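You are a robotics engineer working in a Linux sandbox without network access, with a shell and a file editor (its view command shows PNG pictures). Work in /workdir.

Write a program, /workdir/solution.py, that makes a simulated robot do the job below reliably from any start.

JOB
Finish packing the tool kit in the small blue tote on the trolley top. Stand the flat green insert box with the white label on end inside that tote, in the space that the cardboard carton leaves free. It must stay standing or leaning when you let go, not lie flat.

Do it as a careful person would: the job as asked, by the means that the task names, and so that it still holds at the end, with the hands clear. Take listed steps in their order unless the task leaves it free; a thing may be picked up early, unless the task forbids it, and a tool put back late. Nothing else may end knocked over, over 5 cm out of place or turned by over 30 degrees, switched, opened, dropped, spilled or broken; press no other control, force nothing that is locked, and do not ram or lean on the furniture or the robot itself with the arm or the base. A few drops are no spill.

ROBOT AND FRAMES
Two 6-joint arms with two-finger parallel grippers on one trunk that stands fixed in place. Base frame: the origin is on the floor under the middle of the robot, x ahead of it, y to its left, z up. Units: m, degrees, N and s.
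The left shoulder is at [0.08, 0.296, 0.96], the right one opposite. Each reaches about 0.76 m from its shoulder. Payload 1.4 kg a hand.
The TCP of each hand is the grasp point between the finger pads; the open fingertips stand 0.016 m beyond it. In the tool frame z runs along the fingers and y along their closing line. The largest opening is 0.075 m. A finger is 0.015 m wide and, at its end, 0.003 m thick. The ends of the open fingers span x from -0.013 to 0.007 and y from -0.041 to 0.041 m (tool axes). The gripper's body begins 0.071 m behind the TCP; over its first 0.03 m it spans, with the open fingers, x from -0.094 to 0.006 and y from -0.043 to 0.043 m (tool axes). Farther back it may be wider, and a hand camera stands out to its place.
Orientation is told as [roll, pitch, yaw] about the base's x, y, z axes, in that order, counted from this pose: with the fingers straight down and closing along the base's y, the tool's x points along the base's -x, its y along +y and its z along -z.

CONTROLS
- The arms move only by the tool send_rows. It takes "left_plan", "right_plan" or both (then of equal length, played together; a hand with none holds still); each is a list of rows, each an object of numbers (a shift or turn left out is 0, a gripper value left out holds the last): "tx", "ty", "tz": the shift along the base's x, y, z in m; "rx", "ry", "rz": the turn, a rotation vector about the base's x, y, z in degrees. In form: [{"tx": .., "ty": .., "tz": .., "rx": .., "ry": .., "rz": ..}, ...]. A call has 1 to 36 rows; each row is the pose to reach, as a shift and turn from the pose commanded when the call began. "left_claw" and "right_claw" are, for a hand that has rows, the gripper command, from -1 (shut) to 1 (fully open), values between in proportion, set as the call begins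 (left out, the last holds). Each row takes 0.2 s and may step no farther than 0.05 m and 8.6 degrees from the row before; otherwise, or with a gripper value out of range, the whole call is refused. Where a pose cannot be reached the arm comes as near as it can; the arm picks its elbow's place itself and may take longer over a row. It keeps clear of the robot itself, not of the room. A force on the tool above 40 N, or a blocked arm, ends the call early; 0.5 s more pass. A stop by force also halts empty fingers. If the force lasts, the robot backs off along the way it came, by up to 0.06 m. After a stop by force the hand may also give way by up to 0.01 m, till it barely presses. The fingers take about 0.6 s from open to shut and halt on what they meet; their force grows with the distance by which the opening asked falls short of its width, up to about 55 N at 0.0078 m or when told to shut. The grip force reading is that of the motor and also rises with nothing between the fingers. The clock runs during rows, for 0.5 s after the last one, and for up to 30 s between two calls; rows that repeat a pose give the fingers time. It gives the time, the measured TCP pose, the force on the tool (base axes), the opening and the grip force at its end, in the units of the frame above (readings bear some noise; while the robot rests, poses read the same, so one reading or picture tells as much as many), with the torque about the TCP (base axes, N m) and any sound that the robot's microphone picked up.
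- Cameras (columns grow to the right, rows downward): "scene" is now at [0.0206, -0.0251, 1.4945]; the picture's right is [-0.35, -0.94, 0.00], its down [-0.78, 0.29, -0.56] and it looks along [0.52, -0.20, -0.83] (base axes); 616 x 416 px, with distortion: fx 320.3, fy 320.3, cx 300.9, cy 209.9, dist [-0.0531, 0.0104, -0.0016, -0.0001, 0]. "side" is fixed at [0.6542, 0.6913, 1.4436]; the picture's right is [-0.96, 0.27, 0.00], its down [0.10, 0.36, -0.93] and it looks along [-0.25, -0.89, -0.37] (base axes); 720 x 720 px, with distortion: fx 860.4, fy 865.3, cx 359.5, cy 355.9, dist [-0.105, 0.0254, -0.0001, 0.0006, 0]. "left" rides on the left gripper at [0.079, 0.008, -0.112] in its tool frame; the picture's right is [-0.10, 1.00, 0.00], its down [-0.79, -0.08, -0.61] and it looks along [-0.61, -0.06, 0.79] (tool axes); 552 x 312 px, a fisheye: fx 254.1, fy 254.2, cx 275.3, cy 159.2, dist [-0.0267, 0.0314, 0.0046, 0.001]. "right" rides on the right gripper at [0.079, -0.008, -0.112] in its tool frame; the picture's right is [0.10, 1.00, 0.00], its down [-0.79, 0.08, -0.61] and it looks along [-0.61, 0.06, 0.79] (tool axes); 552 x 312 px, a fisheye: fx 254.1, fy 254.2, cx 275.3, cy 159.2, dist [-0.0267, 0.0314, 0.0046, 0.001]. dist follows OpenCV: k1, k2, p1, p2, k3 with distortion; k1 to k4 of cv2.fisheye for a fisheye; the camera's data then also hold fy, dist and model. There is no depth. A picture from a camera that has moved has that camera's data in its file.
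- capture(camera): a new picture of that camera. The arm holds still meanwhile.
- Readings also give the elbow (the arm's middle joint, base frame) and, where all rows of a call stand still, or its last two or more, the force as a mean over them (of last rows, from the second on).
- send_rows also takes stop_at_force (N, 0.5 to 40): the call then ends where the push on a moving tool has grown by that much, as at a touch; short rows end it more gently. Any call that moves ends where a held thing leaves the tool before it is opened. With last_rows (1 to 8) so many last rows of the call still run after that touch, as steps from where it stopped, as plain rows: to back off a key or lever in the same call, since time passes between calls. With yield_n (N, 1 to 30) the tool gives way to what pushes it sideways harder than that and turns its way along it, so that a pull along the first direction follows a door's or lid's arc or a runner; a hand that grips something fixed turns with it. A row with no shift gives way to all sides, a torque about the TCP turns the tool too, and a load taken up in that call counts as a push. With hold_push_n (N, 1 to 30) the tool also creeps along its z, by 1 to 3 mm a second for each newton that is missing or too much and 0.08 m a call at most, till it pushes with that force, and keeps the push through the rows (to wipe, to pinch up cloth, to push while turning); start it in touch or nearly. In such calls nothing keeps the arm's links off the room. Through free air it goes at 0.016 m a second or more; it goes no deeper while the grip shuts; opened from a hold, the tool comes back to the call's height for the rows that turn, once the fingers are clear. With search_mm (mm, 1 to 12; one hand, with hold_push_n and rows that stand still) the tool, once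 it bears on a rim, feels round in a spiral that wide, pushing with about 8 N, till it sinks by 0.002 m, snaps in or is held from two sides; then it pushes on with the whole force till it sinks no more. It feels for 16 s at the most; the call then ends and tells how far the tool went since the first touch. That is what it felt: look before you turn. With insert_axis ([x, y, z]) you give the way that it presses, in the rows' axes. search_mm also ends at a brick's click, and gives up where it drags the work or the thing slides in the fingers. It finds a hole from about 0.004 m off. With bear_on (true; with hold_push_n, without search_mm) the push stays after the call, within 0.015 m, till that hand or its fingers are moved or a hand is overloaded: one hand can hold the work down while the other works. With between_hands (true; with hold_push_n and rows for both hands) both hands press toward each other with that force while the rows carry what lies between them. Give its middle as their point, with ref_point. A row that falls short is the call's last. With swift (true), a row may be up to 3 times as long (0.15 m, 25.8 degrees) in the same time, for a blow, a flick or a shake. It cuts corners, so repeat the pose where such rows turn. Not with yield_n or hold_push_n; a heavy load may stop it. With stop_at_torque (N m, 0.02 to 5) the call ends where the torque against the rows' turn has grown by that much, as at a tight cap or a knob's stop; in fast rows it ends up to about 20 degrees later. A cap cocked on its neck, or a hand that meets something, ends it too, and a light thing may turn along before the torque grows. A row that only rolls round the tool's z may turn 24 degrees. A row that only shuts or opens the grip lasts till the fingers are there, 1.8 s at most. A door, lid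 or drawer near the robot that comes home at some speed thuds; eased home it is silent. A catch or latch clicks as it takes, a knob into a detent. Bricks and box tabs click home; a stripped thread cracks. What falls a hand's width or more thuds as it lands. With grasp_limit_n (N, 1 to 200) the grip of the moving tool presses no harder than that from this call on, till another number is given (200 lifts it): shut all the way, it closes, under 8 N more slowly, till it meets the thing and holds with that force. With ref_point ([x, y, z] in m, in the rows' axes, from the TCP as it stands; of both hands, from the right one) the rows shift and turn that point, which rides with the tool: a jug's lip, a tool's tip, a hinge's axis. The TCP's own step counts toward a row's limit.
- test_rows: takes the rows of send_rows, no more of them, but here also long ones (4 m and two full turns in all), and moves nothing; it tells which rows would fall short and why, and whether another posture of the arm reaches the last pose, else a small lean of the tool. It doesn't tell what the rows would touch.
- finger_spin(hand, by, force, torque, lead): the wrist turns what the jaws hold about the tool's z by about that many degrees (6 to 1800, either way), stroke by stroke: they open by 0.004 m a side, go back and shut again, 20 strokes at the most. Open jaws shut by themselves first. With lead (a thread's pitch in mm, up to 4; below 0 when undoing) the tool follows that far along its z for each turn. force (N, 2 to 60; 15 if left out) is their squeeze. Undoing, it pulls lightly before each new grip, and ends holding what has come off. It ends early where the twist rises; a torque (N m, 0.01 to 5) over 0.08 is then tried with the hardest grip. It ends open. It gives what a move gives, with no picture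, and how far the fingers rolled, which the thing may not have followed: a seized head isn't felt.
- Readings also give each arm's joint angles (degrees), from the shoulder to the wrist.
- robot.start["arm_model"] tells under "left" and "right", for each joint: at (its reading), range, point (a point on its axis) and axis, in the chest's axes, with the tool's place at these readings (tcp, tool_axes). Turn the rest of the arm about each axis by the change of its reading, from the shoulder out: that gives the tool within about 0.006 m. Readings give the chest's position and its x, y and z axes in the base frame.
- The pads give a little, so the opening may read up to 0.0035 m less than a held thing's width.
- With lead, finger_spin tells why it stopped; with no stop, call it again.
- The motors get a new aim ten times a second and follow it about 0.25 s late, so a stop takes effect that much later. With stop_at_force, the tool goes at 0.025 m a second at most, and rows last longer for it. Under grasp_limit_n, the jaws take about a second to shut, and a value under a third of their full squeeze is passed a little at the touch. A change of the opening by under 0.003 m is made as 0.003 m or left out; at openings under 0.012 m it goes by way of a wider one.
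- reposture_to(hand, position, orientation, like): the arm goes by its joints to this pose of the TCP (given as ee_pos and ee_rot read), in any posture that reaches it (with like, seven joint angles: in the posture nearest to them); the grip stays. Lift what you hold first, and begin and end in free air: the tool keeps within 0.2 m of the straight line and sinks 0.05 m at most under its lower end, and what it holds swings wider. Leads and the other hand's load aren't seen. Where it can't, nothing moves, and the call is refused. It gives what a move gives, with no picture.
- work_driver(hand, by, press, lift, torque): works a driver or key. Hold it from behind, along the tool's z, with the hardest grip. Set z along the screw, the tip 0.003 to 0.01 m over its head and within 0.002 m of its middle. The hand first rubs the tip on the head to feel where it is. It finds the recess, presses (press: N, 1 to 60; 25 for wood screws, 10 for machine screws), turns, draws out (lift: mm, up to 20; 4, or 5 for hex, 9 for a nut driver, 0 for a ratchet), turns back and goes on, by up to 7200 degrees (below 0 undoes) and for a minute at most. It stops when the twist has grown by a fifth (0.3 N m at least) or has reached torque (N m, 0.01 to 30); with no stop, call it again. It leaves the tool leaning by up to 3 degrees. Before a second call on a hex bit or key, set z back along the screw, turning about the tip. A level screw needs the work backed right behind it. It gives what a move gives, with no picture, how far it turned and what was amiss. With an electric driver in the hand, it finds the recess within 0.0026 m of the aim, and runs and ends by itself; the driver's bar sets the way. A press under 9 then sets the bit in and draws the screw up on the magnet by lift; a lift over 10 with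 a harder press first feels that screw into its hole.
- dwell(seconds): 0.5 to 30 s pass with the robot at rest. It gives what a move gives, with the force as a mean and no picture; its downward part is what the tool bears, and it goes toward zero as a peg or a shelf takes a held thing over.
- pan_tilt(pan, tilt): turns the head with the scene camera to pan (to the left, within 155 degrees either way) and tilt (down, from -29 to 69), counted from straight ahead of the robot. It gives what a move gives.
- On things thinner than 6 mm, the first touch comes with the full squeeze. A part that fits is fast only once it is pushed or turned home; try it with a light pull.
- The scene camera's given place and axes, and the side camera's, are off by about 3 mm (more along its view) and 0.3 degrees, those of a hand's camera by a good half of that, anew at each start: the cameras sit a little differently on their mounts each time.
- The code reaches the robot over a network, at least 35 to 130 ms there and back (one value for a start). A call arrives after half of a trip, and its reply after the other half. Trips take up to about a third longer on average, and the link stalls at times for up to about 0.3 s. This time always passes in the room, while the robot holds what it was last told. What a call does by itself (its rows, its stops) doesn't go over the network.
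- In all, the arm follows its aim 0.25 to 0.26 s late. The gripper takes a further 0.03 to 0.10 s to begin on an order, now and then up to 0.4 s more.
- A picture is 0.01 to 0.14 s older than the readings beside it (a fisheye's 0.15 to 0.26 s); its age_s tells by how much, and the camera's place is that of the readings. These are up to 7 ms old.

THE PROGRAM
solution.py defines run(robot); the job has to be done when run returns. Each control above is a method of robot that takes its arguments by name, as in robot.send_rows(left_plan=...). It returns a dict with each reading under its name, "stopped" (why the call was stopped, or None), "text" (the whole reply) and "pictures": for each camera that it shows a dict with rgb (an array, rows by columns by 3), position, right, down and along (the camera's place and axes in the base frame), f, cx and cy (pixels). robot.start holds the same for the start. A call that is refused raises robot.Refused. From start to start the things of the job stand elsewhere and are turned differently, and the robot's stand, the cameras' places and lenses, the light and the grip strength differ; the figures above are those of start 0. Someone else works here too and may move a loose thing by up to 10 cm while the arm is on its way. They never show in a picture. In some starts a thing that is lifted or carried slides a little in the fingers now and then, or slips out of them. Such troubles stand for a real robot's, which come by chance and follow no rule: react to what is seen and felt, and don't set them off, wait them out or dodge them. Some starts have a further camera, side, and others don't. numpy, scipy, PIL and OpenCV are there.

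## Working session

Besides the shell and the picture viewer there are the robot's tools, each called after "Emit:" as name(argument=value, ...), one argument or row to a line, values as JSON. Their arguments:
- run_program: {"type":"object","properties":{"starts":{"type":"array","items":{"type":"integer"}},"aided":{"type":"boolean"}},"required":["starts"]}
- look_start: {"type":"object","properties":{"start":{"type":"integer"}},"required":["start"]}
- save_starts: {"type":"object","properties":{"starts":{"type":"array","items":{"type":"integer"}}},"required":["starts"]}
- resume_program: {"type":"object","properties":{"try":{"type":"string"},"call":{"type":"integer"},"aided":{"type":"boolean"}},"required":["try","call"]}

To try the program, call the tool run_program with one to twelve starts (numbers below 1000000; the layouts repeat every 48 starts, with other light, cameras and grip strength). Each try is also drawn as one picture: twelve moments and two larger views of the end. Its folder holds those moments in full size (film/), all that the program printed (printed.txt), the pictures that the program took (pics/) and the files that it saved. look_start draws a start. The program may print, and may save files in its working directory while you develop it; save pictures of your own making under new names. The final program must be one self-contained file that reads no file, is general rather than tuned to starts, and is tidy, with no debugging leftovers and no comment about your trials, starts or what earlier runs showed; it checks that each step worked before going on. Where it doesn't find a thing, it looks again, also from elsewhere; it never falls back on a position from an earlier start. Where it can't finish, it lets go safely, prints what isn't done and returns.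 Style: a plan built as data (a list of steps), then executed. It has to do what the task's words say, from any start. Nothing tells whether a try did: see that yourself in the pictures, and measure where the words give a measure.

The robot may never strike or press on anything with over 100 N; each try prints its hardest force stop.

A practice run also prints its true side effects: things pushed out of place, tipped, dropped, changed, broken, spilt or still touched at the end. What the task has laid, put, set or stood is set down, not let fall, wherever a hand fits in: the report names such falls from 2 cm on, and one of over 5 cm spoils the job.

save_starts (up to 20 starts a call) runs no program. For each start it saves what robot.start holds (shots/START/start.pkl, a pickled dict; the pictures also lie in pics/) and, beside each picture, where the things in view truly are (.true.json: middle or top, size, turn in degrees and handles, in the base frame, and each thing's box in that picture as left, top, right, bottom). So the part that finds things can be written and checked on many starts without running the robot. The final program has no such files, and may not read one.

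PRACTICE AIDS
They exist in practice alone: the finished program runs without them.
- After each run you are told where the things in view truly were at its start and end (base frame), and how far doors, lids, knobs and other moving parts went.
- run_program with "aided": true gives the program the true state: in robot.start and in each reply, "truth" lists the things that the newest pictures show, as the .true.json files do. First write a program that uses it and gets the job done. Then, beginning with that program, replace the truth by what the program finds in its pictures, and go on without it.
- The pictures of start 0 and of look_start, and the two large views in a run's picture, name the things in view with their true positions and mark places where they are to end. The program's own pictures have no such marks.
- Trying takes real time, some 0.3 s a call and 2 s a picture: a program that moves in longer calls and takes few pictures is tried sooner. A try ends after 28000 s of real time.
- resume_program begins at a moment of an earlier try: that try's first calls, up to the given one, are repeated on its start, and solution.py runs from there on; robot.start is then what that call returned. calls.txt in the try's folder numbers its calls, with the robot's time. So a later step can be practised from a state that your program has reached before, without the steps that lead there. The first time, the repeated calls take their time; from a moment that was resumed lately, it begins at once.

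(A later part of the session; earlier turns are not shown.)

```bash
cd /workdir; cat src/c_arm.py src/d_plan.py
```

```text
# ------------------------------------------------------ the arm and its room

BASE = np.array([0.06, -0.30, 0.96])
SHOULDER_OUT = 0.02
LINKS = np.array([0.264, 0.2523, 0.074])
ELBOW_BEND = 13.76
WRIST = np.array([-0.044, 0.0, -0.1663])
JOINT_RANGE = np.array([[-148, -88, 2, -88, 2, -118], [173, 118, 175, 88, 178, 118]])
TIP = 0.016
FULL_OPENING = 0.075
BOX_POINTS = grid(np.linspace(-0.5, 0.5, 9), (-0.5, 0.5), (-0.5, 0.5)).T * BOX


def arm_chain(joints):
    """Tool poses, places of the elbow and the two wrist joints, and the wrist's frames."""
    swing, shoulder, elbow, pitch, side, roll = np.moveaxis(joints, -1, 0)
    slopes = np.radians(np.stack([shoulder, shoulder + elbow - ELBOW_BEND, shoulder + elbow + pitch], -1))
    out, up = np.cumsum(LINKS * np.sin(slopes), -1), np.cumsum(LINKS * np.cos(slopes), -1)
    knots = BASE + place(turn("z", swing), np.stack([SHOULDER_OUT + out, 0 * out, up], -1))
    wrist = turn("z", swing) @ turn("y", shoulder + elbow + pitch)
    wrist[..., :3, 3] = knots[..., 2, :]
    return wrist @ turn("x", side - 90) @ turn("z", roll) @ shift(*-WRIST), knots, wrist


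def solve_arm(poses):
    """Joint angles for tool poses, and the ease of each: below 0 it is out of reach."""
    x, y, z = np.moveaxis(place(poses, WRIST[None])[..., 0, :] - BASE, -1, 0)
    swing = np.degrees(np.arctan2(y, x))
    m = turn("z", -swing) @ poses
    pitch = np.arctan2(m[..., 0, 2], m[..., 2, 2]) % (2 * np.pi)
    side = np.arcsin(np.clip(-m[..., 1, 2], -1, 1))
    roll = np.arctan2(m[..., 1, 0], m[..., 1, 1])
    upper, fore, stub = LINKS
    out, up = np.hypot(x, y) - SHOULDER_OUT - stub * np.sin(pitch), z - stub * np.cos(pitch)
    span = np.hypot(out, up)
    bend = np.arccos(np.clip((span ** 2 - upper ** 2 - fore ** 2) / (2 * upper * fore), -1, 1))
    shoulder = np.degrees(np.arctan2(out, up) - np.arctan2(fore * np.sin(bend), upper + fore * np.cos(bend)))
    elbow = np.degrees(bend) + ELBOW_BEND
    joints = np.stack([swing, shoulder, elbow, np.degrees(pitch) - shoulder - elbow,
                       np.degrees(side) + 90, np.degrees(roll)], -1)
    to_stops = np.minimum(joints - JOINT_RANGE[0], JOINT_RANGE[1] - joints).min(-1)
    return joints, np.minimum(upper + fore - span, 0.002 * to_stops)


def hand_balls(opening):
    """Balls (x, y, z, radius; tool frame) that cover the hand, the four at its tips first."""
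    half = opening / 2
    wide = max(0.045, half + 0.026)
    tip = [(-0.009, 0.002, TIP), (0.007, 0.002, TIP), (0.007, 0.005, 0.006), (-0.016, 0.004, 0.007), (-0.022, 0.005, 0)]
    balls = [[(x, s * (half + y), z, 0) for x, y, z in tip for s in (-1, 1)]]
    for s in (-1, 1):
        balls += [np.linspace((0.007, s * (half + 0.009), -0.008, 0), (0.007, s * wide, -0.06, 0), 5),
                  np.linspace((-0.031, s * (half + 0.007), -0.011, 0), (-0.05, s * (half + 0.012), -0.033, 0), 3),
                  np.linspace((-0.07, s * (half + 0.015), -0.044, 0), (-0.095, s * wide, -0.055, 0), 3)]
        balls += [np.linspace((0.008, s * wide, z, 0), (-0.097, s * wide, z, 0), 8) for z in (-0.058, -0.08)]
    balls += [np.linspace((x, -0.03, -0.072, 0.01), (x, 0.03, -0.072, 0.01), 4) for x in (-0.002, -0.088)]
    balls += [np.linspace((-0.044, 0, -0.1, 0.033), (-0.044, 0, -0.17, 0.033), 4),
              np.linspace((-0.01, -0.004, -0.112, 0.008), (0.07, -0.008, -0.122, 0.008), 8),
              [(0.084, -0.008, -0.122, 0.021), (-0.088, 0, -0.105, 0.02)]]
    return np.concatenate(balls)


def outside(points, half):
    """Signed distance of points from a rectangle or cuboid round the origin."""
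    beyond = np.abs(points) - half
    return np.linalg.norm(np.maximum(beyond, 0), axis=-1) + np.minimum(beyond.max(-1), 0)


class Room(namedtuple("Room", "top tote carton clutter")):
    """The top's outline, the tote's pose, the carton's stretch in it and other things."""

    def on_top(self, point):
        """How far inside the edge of the top a point lies."""
        return cv2.pointPolygonTest(self.top, (float(point[0]), float(point[1])), True)

    def distance(self, points):
        """Distance of points from all that stands on or beside the top."""
        local = place(np.linalg.inv(self.tote), points)
        wall = np.maximum(outside(local[..., :2], RIM[:2] / 2), -outside(local[..., :2], TOTE_INSIDE / 2))
        above = local[..., 2] - TOTE[2]
        gaps = [np.where((wall > 0) & (above > 0), np.hypot(wall, above), np.maximum(wall, above)),
                outside(local - (np.mean(self.carton), 0, 0),
                        (np.ptp(self.carton) / 2, 0.035, TOTE_FLOOR - TOP + CARTON_HEIGHT)),
                points[..., 1] - self.top[:, 1].min() + 0.025]
        gaps += [outside(place(np.linalg.inv(pose), points), half) for pose, half in self.clutter]
        return np.min(gaps, axis=0)

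    def box_gap(self, poses):
        """For poses of the box, its distance from the other things."""
        return self.distance(place(poses, BOX_POINTS)).min(-1)

    def clearance(self, joints, opening, grip=None):
        """The least gap round the arm and the box in its grip; fingertips may touch the top."""
        tool, knots, wrist = arm_chain(joints)
        balls = hand_balls(opening)
        if grip is not None:
            balls = np.r_[balls, np.c_[place(np.linalg.inv(grip), BOX_POINTS), np.zeros(len(BOX_POINTS))]]
        share = np.linspace(0, 1, 5)[:, None]
        forearm = knots[..., 1:2, :] * (1 - share) + knots[..., :1, :] * share
        motor = place(wrist, np.array([(-0.045, 0, 0), (-0.07, 0, 0)]))
        points = np.concatenate([place(tool, balls[:, :3]), forearm, motor], -2)
        radii = np.r_[balls[:, 3], 0.05, 0.035, 0.035, 0.04, 0.06, 0.04, 0.04]
        height = points[..., 2] - TOP
        height[..., np.flatnonzero(np.linalg.norm(balls[:, :3], axis=1) < 0.075)] += 0.03
        return (np.minimum(self.distance(points), height) - radii).min(-1)

    def leeway(self, poses, opening):
        """For tool poses, the lesser of the clearance and the (scaled) ease of reach."""
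        joints, ease = solve_arm(poses)
        ease, within = np.array(0.7 * ease), ease > 0
        ease[within] = np.minimum(ease[within], self.clearance(joints[within], opening))
        return ease


class Trouble(Exception):
    """A step did not work."""


class Hand:
    """The right arm, moved by rows, with its newest reading."""

    def __init__(self, robot):
        self.robot = robot
        self.reading = robot.start

    @property
    def pose(self):
        roll, pitch, yaw = self.reading["right_ee_rot"]
        return shift(*self.reading["right_ee_pos"]) @ turn("z", yaw) @ turn("y", pitch) @ turn("x", roll) @ turn("y", 180)

    @property
    def joints(self):
        return np.delete(self.reading["right_joint angles"], 2)

    @property
    def opening(self):
        return self.reading["right_gripper_width"]

    def follow(self, poses, **options):
        """Run through the poses; tells whether that went without a stop."""
        origin = self.pose
        for first in range(0, len(poses), 36):
            part = poses[first:first + 36]
            rows = [dict(zip(("tx", "ty", "tz", "rx", "ry", "rz"), difference(pose, origin).tolist()))
                    for pose in part]
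            self.reading = self.robot.send_rows(right_plan=rows, **options)
            if self.reading["stopped"]:
                return False
            origin = part[-1]
        return True

    def glide(self, goal, stride=0.015, **options):
        """Go to a pose along a straight line."""
        start = self.pose
        change = difference(goal, start)
        count = int(max(np.linalg.norm(change[:3]) / stride, np.linalg.norm(change[3:]) / 5)) + 1
        return self.follow([nudged(start, change * k / count) for k in range(1, count + 1)], **options)

    def settle(self, goal, tolerance=0.0015, stride=0.015):
        """Go to a pose and make up for the joints' sag and friction."""
        for _ in range(5):
            if not self.glide(goal, stride):
                raise Trouble(self.reading["stopped"])
            miss = difference(goal, self.pose)
            if np.linalg.norm(miss[:3]) < tolerance and np.linalg.norm(miss[3:]) < 1.5:
                return
        if np.linalg.norm(miss[:3]) > tolerance + 0.006:
            raise Trouble("the hand does not get to its place")

    def jaws(self, opening, **options):
        self.follow([self.pose] * 4, right_claw=2 * opening / FULL_OPENING - 1, **options)

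    def look(self, camera):
        return self.robot.capture(camera=camera)["pictures"][camera]


def route(room, start, goal, opening, grip=None):
    """Tool poses from one set of joint angles to another, arching over what is in the way."""
    t = np.linspace(0, 1, 121)[:, None]
    blend, arch = t * t * (3 - 2 * t), np.sin(np.pi * t)
    best = -np.inf, None
    for lift in (0, 8, 16, 24, 34):
        joints = start + (goal - start) * blend - lift * arch * (0, 1, 0, 0, 0, 0)
        gaps = room.clearance(joints, opening, grip) if room else np.ones(len(t))
        wanted = np.minimum(0.035, np.minimum(gaps[0] + 0.1 * t[:, 0], gaps[-1] + 0.1 * (1 - t[:, 0])))
        if (gaps - wanted).min() > best[0]:
            best = (gaps - wanted).min(), joints, gaps.min() - min(0.005, gaps[0], gaps[-1])
        if best[0] > -0.004:
            break
    if best[2] < -0.002:
        raise Trouble("no free way for the arm")
    poses = arm_chain(best[1])[0]
    moves = np.array([difference(b, a) for a, b in zip(poses, poses[1:])])
    effort = np.maximum(np.linalg.norm(moves[:, :3], axis=1) / 0.032, np.linalg.norm(moves[:, 3:], axis=1) / 6.5)
    effort = np.r_[0, np.cumsum(effort + 0.03)]
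    marks = np.linspace(0, effort[-1], int(effort[-1]) + 2)[1:]
    return arm_chain(np.stack([np.interp(marks, effort, angles) for angles in best[1].T], -1))[0]


# ------------------------------------------------------- choosing the moves

GRIP_OPENING = 0.062
RELEASE_OPENING = 0.054
END_GRIP = 0.031
LOOK_FROM = 0.05
FOOT_TO_WALL = 0.026

Move = namedtuple("Move", "kind grip opening goal")
Stand = namedtuple("Stand", "above final")


def grip_on_box(end=0.0, along=0.0, tilt=0.0, twist=0.0, roll=0.0, opening=GRIP_OPENING, height=0.001):
    """Tool poses in the box's frame, with the lowest fingertip at height over the top.

    end turns the whole about the box's upright, along moves the fingers away
    from the middle and tilt points them toward the hand's camera.
    """
    attitude = turn("z", twist) @ turn("x", roll) @ turn("y", 180 + np.asarray(tilt)) @ shift(z=-TIP)
    lowest = place(attitude, hand_balls(opening)[:4, :3])[..., 2].min(-1)
    return turn("z", end) @ shift(along, 0, height - BOX[2] / 2 - lowest) @ attitude


def backed_off(pose, distance):
    """The tool drawn back from the top, between straight up and along its fingers."""
    way = np.array([0, 0, 1.0]) - pose[..., :3, 2]
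    way *= distance / np.linalg.norm(way, axis=-1, keepdims=True)
    return shift(*np.moveaxis(way, -1, 0)) @ pose


def approach_leeway(room, poses, opening):
    return np.minimum(room.leeway(poses, opening), room.leeway(backed_off(poses, LOOK_FROM), opening))


def between(start, goal, count):
    """Poses on the straight way from start to goal, both included."""
    change = difference(goal, start)
    return np.array([nudged(start, change * share) for share in np.linspace(0, 1, count)])


def leaning_box(room, side, along, lean):
    """Poses of the box with its back to a wall of the tote and its top leaning that way."""
    depth = np.where(side % 180 == 0, *TOTE_INSIDE) / 2
    foot = room.tote @ turn("z", side) @ shift(depth - FOOT_TO_WALL, along, TOTE_FLOOR - TOP)
    return foot @ turn("y", lean - 90) @ shift(BOX[0] / 2, 0, BOX[2] / 2)


def choose_stand(room, grip):
    """Where a box in this grip is best stood, with the pose above it to start from, or None."""
    side, along, lean = grid((0, 90, 180, 270), np.arange(-0.05, 0.051, 0.005), (6, 8, 10, 12))
    boxes = leaning_box(room, side, along, lean)
    length = place(np.linalg.inv(room.tote), boxes[:, :3, 3])[:, 0]
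    beside = np.maximum(room.carton[0] - length, length - room.carton[1]) - BOX[1] / 2
    leeway = np.minimum(room.leeway(boxes @ grip, RELEASE_OPENING), beside)
    merit = np.minimum(leeway, 0.022) + 0.05 * beside - 0.001 * np.abs(lean - 10)
    for k in [k for k in np.argsort(-merit) if leeway[k] > 0.006][:4]:
        wall = room.tote @ turn("z", side[k])
        wall[:3, 3] = (boxes[k] @ grip)[:3, 3]
        back, raised, swung = grid((0.015, 0.03, 0.045), (0, 7, 14), (0, -10, 10))
        starts = (wall @ shift(-back, 0, TOTE[2] + 0.015) @ turn("z", swung) @ turn("y", -raised)
                  @ np.linalg.inv(wall) @ boxes[k] @ grip)
        ways = np.array([between(start, boxes[k] @ grip, 12) for start in starts])
        gaps = np.minimum(room.leeway(ways, BOX[1]), room.box_gap(ways @ np.linalg.inv(grip)) + 0.012).min(1)
        best = np.argmax(np.minimum(gaps, 0.016) - 0.02 * back - 1e-4 * (raised + np.abs(swung)))
        if gaps[best] > 0.005:
            return Stand(starts[best], boxes[k] @ grip), min(gaps[best], leeway[k])
    return None, 0


def upright_grips(room):
    """Grips near either end from which the box can be stood in the tote, and their costs."""
    tilts = np.array([10, 14, 18, 22, 26])
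    leeway = np.array([choose_stand(room, grip_on_box(0, END_GRIP, tilt))[1] for tilt in tilts])
    if leeway.max() <= 0:
        raise Trouble("no wall of the tote can be reached")
    end, tilt = grid((0, 180), tilts[leeway >= min(0.014, 0.85 * leeway.max())])
    return grip_on_box(end, END_GRIP, tilt), 2e-4 * np.abs(tilt - 20)


def carrying_grips():
    """Grips for setting the box down elsewhere, the surest first."""
    end, along, tilt, twist, roll = grid((0, 180), (0, -0.018, -0.033, 0.018, 0.033), np.arange(-40, 21, 10),
                                         (0, -10, 10, -20, 20), (0, -6, 6))
    cost = 150 * np.abs(along) + 0.1 * np.abs(tilt + 10) + 0.4 * np.abs(twist) + 1.2 * np.abs(roll)
    return grip_on_box(end, along, tilt, twist, roll)[np.argsort(cost)]


def lies_free(room, poses, gap):
    on_top = np.array([min(room.on_top(corner) for corner in corners) for corners in place(poses, cuboid(BOX)[:4])])
    return (on_top > 0.025) & (room.box_gap(poses) > gap)


def choose_carry(room, box, final_grips):
    """A grip and a place to set the box down where the final grip is easy, or None."""
    x, y, yaw = grid(np.arange(0.32, 0.58, 0.025), np.arange(-0.42, 0.0, 0.025), np.arange(0, 180, 15))
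    goals = shift(x, y, TOP + BOX[2] / 2) @ turn("z", yaw)
    goals = goals[lies_free(room, goals, 0.035)]
    leeway = np.max([approach_leeway(room, goals @ grip, GRIP_OPENING) for grip in final_grips], axis=0)
    goals, leeway = goals[leeway > 0.022], leeway[leeway > 0.022]
    goals, leeway = np.r_[goals, goals @ turn("z", 180)], np.r_[leeway, leeway]
    cost = (-np.minimum(leeway, 0.032) + 0.03 * np.linalg.norm(goals[:, :3, 3] - box[:3, 3], axis=1)
            - 0.003 * goals[:, :3, 0] @ box[:3, 0])
    grips = carrying_grips()
    here = approach_leeway(room, box @ grips, GRIP_OPENING)
    for wanted in (0.018, 0.009):
        for grip in grips[here > wanted][:40]:
            fits = approach_leeway(room, goals @ grip, GRIP_OPENING) > 0.015
            if fits.any():
                return Move("carry", grip, GRIP_OPENING, goals[fits][np.argmin(cost[fits])])
    return None


def choose_rake(room, box):
    """Fingertips behind one side of the box and how far to draw it, or None."""
    best = -np.inf, None
    for side in (0, 90, 180, 270):
        depth, opening = (BOX[0], 0.026) if side % 180 == 0 else (BOX[1], 0.045)
        tilt, twist, roll = grid(np.arange(-45, -4, 5), (0, -15, 15, -30, 30), (0, -8, 8))
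        behind = depth / 2 + 0.02 + opening / 2 * np.abs(np.sin(np.radians(twist)))
        grips = grip_on_box(side, behind, tilt, twist, roll, opening, 0.003)
        here = approach_leeway(room, box @ grips, opening)
        for stroke in (0.04, 0.07, 0.10, 0.13):
            pull = box @ turn("z", side) @ shift(-stroke) @ turn("z", -side) @ np.linalg.inv(box)
            if not lies_free(room, between(box, pull @ box, 4)[1:], 0.012).all():
                break
            here = np.minimum(here, room.leeway(pull @ box @ grips, opening))
            merit = np.minimum(here, 0.018) - 2e-4 * np.abs(twist) - 3e-4 * np.abs(roll) - 5e-5 * np.abs(tilt + 25)
            k = np.argmax(np.where(here > 0.004, merit, -np.inf))
            after = approach_leeway(room, pull @ box @ carrying_grips()[:300], GRIP_OPENING).max()
            score = merit[k] + min(after, 0.028) - 0.02 * stroke
            if here[k] > 0.004 and score > best[0]:
                best = score, Move("rake", grips[k], opening, pull @ box)
    return best[1]


def choose_move(room, box):
    """Stand the box in the tote if it lies right for that, else bring it to lie better."""
    grips, cost = upright_grips(room)
    leeway = approach_leeway(room, box @ grips, GRIP_OPENING)
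    if leeway.max() > 0.014:
        merit = np.where(leeway > 0.014, np.minimum(leeway, 0.025) - cost, -np.inf)
        return Move("stand", grips[np.argmax(merit)], GRIP_OPENING, None)
    move = choose_carry(room, box, grips) or choose_rake(room, box)
    if move is None:
        raise Trouble("the box lies out of reach")
    return move
```

```bash
cd /workdir; cat src/z_exp.py; cat dev.py; cat t3.py; cat t2.py; cat mont.py
```

```text
import pickle
LOG=[]
class Spy:
    def __init__(s,r): s.r=r; s.start=r.start; s.Refused=r.Refused
    def __getattr__(s,n):
        f=getattr(s.r,n)
        def g(**kw):
            o=f(**kw); LOG.append((n,kw,o)); return o
        return g
def thing(o,name='carbide insert box'):
    for t in o.get('truth',[]):
        if t['name']==name: return t
def show(h,tag):
    l=h.reading; print(tag,'t',l['t'],l['right_ee_pos'],l['right_ee_rot'],'F',l['right_ft_force'],'w',l['right_gripper_width'],l['right_grasp_force'],'q',h.joints,(l['stopped'] or '')[:90])
def tell(tag):
    t=thing(LOG[-1][2]); print('   TRUE',tag,t and (t['centre'],t['yaw'],t['tilt'],t['foot_top_z']))
PARK=np.array([-6,-28,85,75,90,0.])
def run(robot):
    robot=Spy(robot)
    try: go(robot)
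    finally: pickle.dump((robot.start,LOG),open('log.pkl','wb'))
def go(robot):
    np.set_printoptions(precision=4,suppress=True,linewidth=200)
    h=Hand(robot)
    if h.pose[2,3]<1.0: h.glide(shift(-0.02,0,1.0-h.pose[2,3])@h.pose,0.03)
    h.follow(route(None,h.joints,PARK,0.075)); show(h,'park')
    robot.pan_tilt(pan=-15,tilt=48)
    p=h.look('scene'); tote=find_tote(p); room=Room(find_top(p),tote,find_carton(p,tote),[]); tell('')
    b,sc=match_box(p,(0.3,0.8,-0.46,0.0)); b,sh=fit_outline(p,lid_image(p),LID_CORNERS,b,ON_THE_TOP,4); print(b[:3,3],heading(b),sc,sh)
    az,tl=grid(range(-90,91,15),range(-45,1,5))
    G=shift(*b[:2,3],TOP+BOX[2]+0.003)@turn('z',az)@turn('y',180+tl)@shift(z=-TIP)
    lw=np.minimum(room.leeway(G,0),room.leeway(shift(z=0.03)@G,0)); k=np.argmax(np.minimum(lw,0.02)+tl*1e-5-abs(az)*1e-6); print(az[k],tl[k],lw[k]); G=G[k]
    hov=G@shift(z=-0.05)
    h.follow(route(room,h.joints,solve_arm(hov)[0],0.075)); show(h,'hov')
    p=h.look('right'); b1,sc=match_box(p,(b[0,3]-.15,b[0,3]+.15,b[1,3]-.15,b[1,3]+.15))
    b2,sh=fit_outline(p,lid_image(p),LID_CORNERS,b1,(0.02,0.02,0.008,4,4,10),10); print('wrist',sc,sh,difference(b2,b))
    h.jaws(0)
    G=shift(*(b2[:3,3]-b[:3,3]))@G
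    h.settle(shift(z=0.008)@G); show(h,'above'); h.look('right')
    h.follow([h.pose]*10,hold_push_n=3); show(h,'push'); print(h.reading['text'][-300:]); h.look('right'); tell('')
    d=np.array([0.45,-0.3])-b[:2,3]; d*=0.08/np.linalg.norm(d)
    h.glide(shift(*d,0)@h.pose,0.006,hold_push_n=3); show(h,'drag'); h.look('right'); tell('')
    h.glide(shift(z=0.05)@h.pose); h.look('scene'); tell('')
import numpy as np, cv2, pickle, json, glob
from scipy.spatial.transform import Rotation as Rot
DOWN=np.diag([-1.,1.,-1.])
def toolR(rpy): return Rot.from_euler('xyz',rpy,degrees=True).as_matrix()@DOWN
def project(p,P):
    P=np.atleast_2d(P); R=np.array([p['right'],p['down'],p['along']],float)
    c=(P-np.array(p['position']))@R.T
    d=p['dist']
    if p['model']=='fisheye':
        r=np.hypot(c[:,0],c[:,1]); th=np.arctan2(r,c[:,2]); t2=th*th
        s=th*(1+t2*(d[0]+t2*(d[1]+t2*(d[2]+t2*d[3]))))/np.maximum(r,1e-9)
        x,y=c[:,0]*s,c[:,1]*s
    else:
        a,b=c[:,0]/c[:,2],c[:,1]/c[:,2]; r2=a*a+b*b
        k=1+r2*(d[0]+r2*(d[1]+r2*d[4]))
        x=a*k+2*d[2]*a*b+d[3]*(r2+2*a*a); y=b*k+d[2]*(r2+2*b*b)+2*d[3]*a*b
    return np.c_[p['f']*x+p['cx'],p['fy']*y+p['cy']]
def load(n): return pickle.load(open(f'shots/{n}/start.pkl','rb'))
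def truth(n):
    th={}
    for f in glob.glob(f'shots/{n}/pics/*.true.json'):
        for t in json.load(open(f))['things']: th[t['name']]=t
    return th
def cuboid(c,size,yaw):
    R=Rot.from_euler('z',yaw,degrees=True).as_matrix()
    V=np.array([[x,y,z] for z in(-.5,.5) for x,y in((-.5,-.5),(.5,-.5),(.5,.5),(-.5,.5))])*size@R.T+c
    return [(V[a],V[b]) for a,b in [(0,1),(1,2),(2,3),(3,0),(4,5),(5,6),(6,7),(7,4),(0,4),(1,5),(2,6),(3,7)]]
def draw(im,p,segs,K=1,col=(0,255,255),off=(0,0)):
    for a,b in segs:
        u=(project(p,np.linspace(a,b,12))-off+.5)*K-.5
        cv2.polylines(im,[np.round(u*16).astype(np.int32)],False,col,1,cv2.LINE_AA,4)
def big(p,K=2): return cv2.resize(p['rgb'][:,:,::-1].copy(),None,fx=K,fy=K,interpolation=cv2.INTER_CUBIC)
exec(''.join(open('src/'+f).read() for f in ('a_head.py','b_vision.py','c_arm.py','d_plan.py')))
import dev,time,sys
np.set_printoptions(precision=3,suppress=True,linewidth=200)
def mkroom(tx,ty,dx=0,dy=0):
    top=np.float32([[tx-.205,ty-.422],[tx+.5,ty-.422],[tx+.5,ty+.5],[tx-.205,ty+.5]])
    return Room(top,shift(tx+dx,ty+dy,TOP)@turn('z',90),(-0.095,-0.015),[(shift(tx+.3,ty-.119,TOP),(0.06,0.115,0.05))])
def desc(m):
    g=m.grip; return f'{m.kind} at {g[:3,3]} z-axis {g[:3,2]} y {g[:3,1]}'+('' if m.goal is None else f' -> {m.goal[:2,3]} {heading(m.goal):.0f}')
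if __name__=='__main__':
  for tx,ty in [(.5,-.031),(.5,-.081),(.55,-.031),(.55,-.081),(.6,-.031),(.6,-.081),(.63,-.031),(.66,-.031),(.6,.03)]:
    room=mkroom(tx,ty); out=[]
    for tilt in (6,10,14,18,22,26,30):
        g=grip_on_box(0,END_GRIP,tilt); st,lw=choose_stand(room,g)
        out.append('%d:%.3f'%(tilt,lw))
        if tilt==18 and st: ex=(st.final[:3,3],solve_arm(st.final)[0].round(),difference(st.above,st.final))
    print(tx,ty,out,*ex)
  for n in range(20):
    T=dev.truth(n); room=mkroom(*T['small parts tote']['centre'][:2]); b=T['carbide insert box']
    box=shift(*b['centre'][:2],TOP+BOX[2]/2)@turn('z',b['yaw']); print(n,b['centre'][:2],b['yaw'])
    for k in range(4):
        t0=time.time(); m=choose_move(room,box); print('    ',desc(m),solve_arm(box@m.grip)[0].round(),'%.1fs'%(time.time()-t0))
        if m.kind=='stand': break
        box=m.goal
exec(open('src/a_head.py').read()+open('src/b_vision.py').read())
import dev,time
np.set_printoptions(precision=3,suppress=True,linewidth=200)
for n in range(20):
    s=dev.load(n); T=dev.truth(n)
    for c in ('scene','side'):
        p=s['pictures'][c]; t0=time.time()
        tote=find_tote(p); tt=T['small parts tote']; bt=T['carbide insert box']
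        line=f'{n} {c:5s}'
        if tote is not None: line+=f' tote {np.round((tote[:2,3]-tt["centre"][:2])*1000)} {heading(tote)%180:.1f} carton {np.round(find_carton(p,tote) or 0,3)}'
        if c=='scene':
            top=find_top(p); line+=f' top {top[:,0].min()-tt["centre"][0]:.3f} {top[:,1].min()-tt["centre"][1]:.3f}'
        b,sc=match_box(p)
        b2,sh=fit_outline(p,lid_image(p),LID_CORNERS,b,ON_THE_TOP,4)
        print(line,'| box %.2f %.2f'%(sc,sh),np.round((b2[:2,3]-bt['centre'][:2])*1000),'%.1f'%((heading(b2)-bt['yaw']+90)%180-90),'%.1fs'%(time.time()-t0))
import sys,cv2,numpy as np
out=sys.argv[1]; cols=int(sys.argv[2]); sc=float(sys.argv[3]); fs=sys.argv[4:]
ims=[]
for f in fs:
    im=cv2.imread(f)
    if im is None: continue
    im=cv2.resize(im,None,fx=sc,fy=sc,interpolation=cv2.INTER_AREA if sc<1 else cv2.INTER_CUBIC)
    cv2.putText(im,f[-34:],(3,12),0,0.4,(0,255,255),1)
    ims.append(im)
h=max(i.shape[0] for i in ims); w=max(i.shape[1] for i in ims)
rows=(len(ims)+cols-1)//cols
M=np.zeros((rows*h,cols*w,3),np.uint8)
for k,i in enumerate(ims): M[k//cols*h:k//cols*h+i.shape[0],k%cols*w:k%cols*w+i.shape[1]]=i
cv2.imwrite(out,M)
```

View /workdir/start0/pics/000_scene.png

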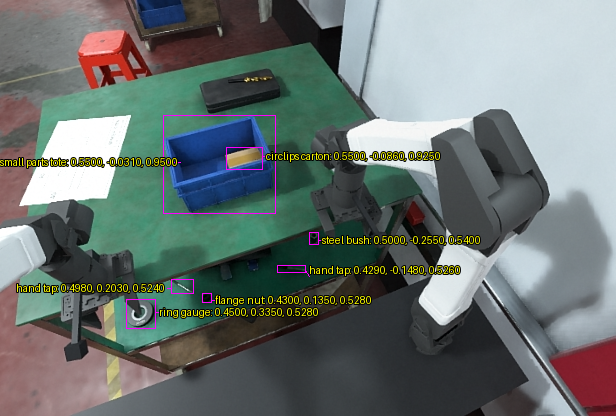

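View /workdir/start0/pics/000_side.png

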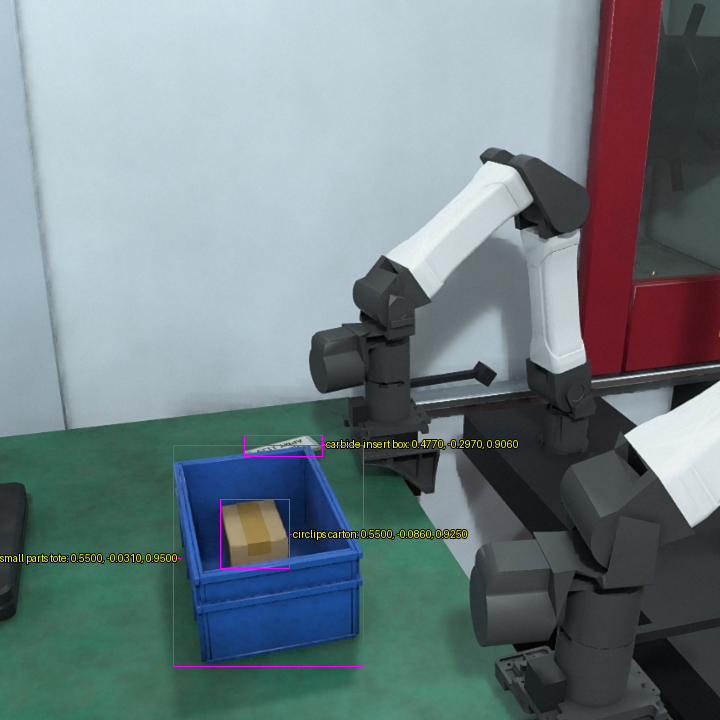

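```bash
cd /workdir; ls runs/004_start11 runs/004_start11/pics; cat runs/004_start11/printed.txt; cat runs/004_start11/calls.txt; cat shots/0/pics/*scene*.true.json; cat t4.py
```

```text
runs/004_start11:
calls.txt
film
film.png
log.pkl
pics
printed.txt
solution.py

runs/004_start11/pics:
000_left.json
000_left.png
000_right.json
000_right.png
000_scene.json
000_scene.png
000_side.json
000_side.png
003_scene.json
003_scene.png
005_right.json
005_right.png
013_right.json
013_right.png
016_right.json
016_right.png
018_right.json
018_right.png
020_scene.json
020_scene.png
park t 3.3 [0.2799, -0.3228, 1.1851] [0.1, -48.4, -6.0] F [1.5, 3.3, -0.9] w 0.075 0.1 q [ -6.  -27.6  84.6  74.6  89.9   0. ] 
   TRUE  ([0.528, -0.18, 0.906], -178.0, 0, [0.9, 0.913])
[ 0.5351 -0.1861  0.9065] 2.196527584131992 0.98600584 1.0
60.0 -40.0 0.0229284000486628
hov t 8.3 [0.509, -0.2251, 0.9669] [-0.1, -39.1, 59.3] F [5.6, -0.9, 1.6] w 0.075 0.0 q [  1.9  24.8  80.7  50.7  58.  -50.4] 
wrist 0.6749076 0.96875 [-0.0073  0.0047 -0.0069 -0.5349  1.8913 -0.1257]
above t 14.9 [0.5222, -0.1903, 0.9286] [0.3, -39.7, 59.5] F [-4.3, -0.1, -1.4] w 0.0 38.9 q [  6.3  28.8  84.2  40.8  59.  -46. ] 
push t 17.5 [0.5334, -0.1751, 0.911] [-0.3, -40.3, 60.1] F [-1.2, -1.4, 0.6] w 0.0 38.8 q [  8.   31.8  83.9  36.5  59.5 -44.3] 
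8
right_joint angles: [8.0, 31.8, 0.0, 83.9, 36.5, 59.5, -44.3]
right_elbow: [0.2179, -0.2778, 1.1842]
right joints allow a turn about the tool's z of: [170.0, -70.0]
chest position: [0.0001, -0.0001, 0.96]
chest axes: [[1.0, 0.0, 0.0], [0.0, 1.0, 0.0], [0.0, 0.0, 1.0]]
head pan, tilt: [-15.0, 48.1]
   TRUE  ([0.606, -0.203, 0.906], -179.0, 0, [0.9, 0.913])
drag t 20.9 [0.5174, -0.2151, 0.909] [-6.6, -44.1, 64.9] F [4.2, 0.2, 6.3] w 0.0 38.7 q [  2.5  24.1  97.9  27.4  56.  -50.2] 
   TRUE  ([0.606, -0.203, 0.906], -179.0, 0, [0.9, 0.913])
   TRUE  ([0.606, -0.203, 0.906], -179.0, 0, [0.9, 0.913])
1 3.3 s send_rows
2 4.5 s pan_tilt
3 4.6 s capture
4 8.3 s send_rows
5 8.4 s capture
6 10.3 s send_rows
7 11.7 s send_rows
8 12.6 s send_rows
9 13.3 s send_rows
10 14.1 s send_rows
11 14.9 s send_rows
12 14.9 s capture
13 17.5 s send_rows
14 17.6 s capture
15 20.9 s send_rows
16 21.0 s capture
17 22.4 s send_rows
18 22.4 s capture
{"time_s": 0.0, "things": [{"name": "carbide insert box", "centre": [0.477, -0.297, 0.906], "size": [0.096, 0.04, 0.013], "yaw": 14.0, "tilt": 0, "foot_top_z": [0.9, 0.913]}, {"name": "small parts tote", "centre": [0.55, -0.031, 0.95], "size": [0.2, 0.14, 0.1], "yaw": -90.0, "tilt": 0, "foot_top_z": [0.9, 1.0], "box": [163, 115, 275, 213]}, {"name": "circlips carton", "centre": [0.55, -0.086, 0.925], "size": [0.08, 0.06, 0.04], "yaw": -90.0, "tilt": 0, "foot_top_z": [0.905, 0.945], "box": [226, 147, 262, 169]}, {"name": "hand tap", "centre": [0.429, -0.148, 0.526], "size": [0.092, 0.012, 0.013], "yaw": 60.0, "tilt": 0, "foot_top_z": [0.52, 0.532], "box": [277, 265, 305, 272]}, {"name": "flange nut", "centre": [0.43, 0.135, 0.528], "size": [0.027, 0.027, 0.016], "yaw": -90.0, "tilt": 0, "foot_top_z": [0.52, 0.536], "box": [202, 293, 211, 302]}, {"name":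 "ring gauge", "centre": [0.45, 0.335, 0.528], "size": [0.08, 0.08, 0.016], "yaw": -90.0, "tilt": 0, "foot_top_z": [0.52, 0.536], "box": [126, 299, 155, 328]}, {"name": "steel bush", "centre": [0.5, -0.255, 0.54], "size": [0.029, 0.029, 0.04], "yaw": -90.0, "tilt": 0, "foot_top_z": [0.52, 0.56], "box": [309, 232, 318, 244]}, {"name": "hand tap", "centre": [0.498, 0.203, 0.524], "size": [0.092, 0.008, 0.008], "yaw": 40.0, "tilt": 0, "foot_top_z": [0.52, 0.528], "box": [171, 279, 193, 293]}]}from t3 import *
room=mkroom(.55,-.031)
for tilt in (10,14,18,22,26,30):
  for along in (0.04,0.03):
    g=grip_on_box(0,END_GRIP,tilt); b=leaning_box(room,np.array([270.]),np.array([along]),np.array([10.]))[0]
    balls=hand_balls(RELEASE_OPENING); d=room.distance(place(b@g,balls[:,:3]))-balls[:,3]
    k=np.argsort(d)[:3]; print(tilt,along,room.leeway((b@g)[None],RELEASE_OPENING),[(balls[i,:3],round(d[i],3)) for i in k])
```

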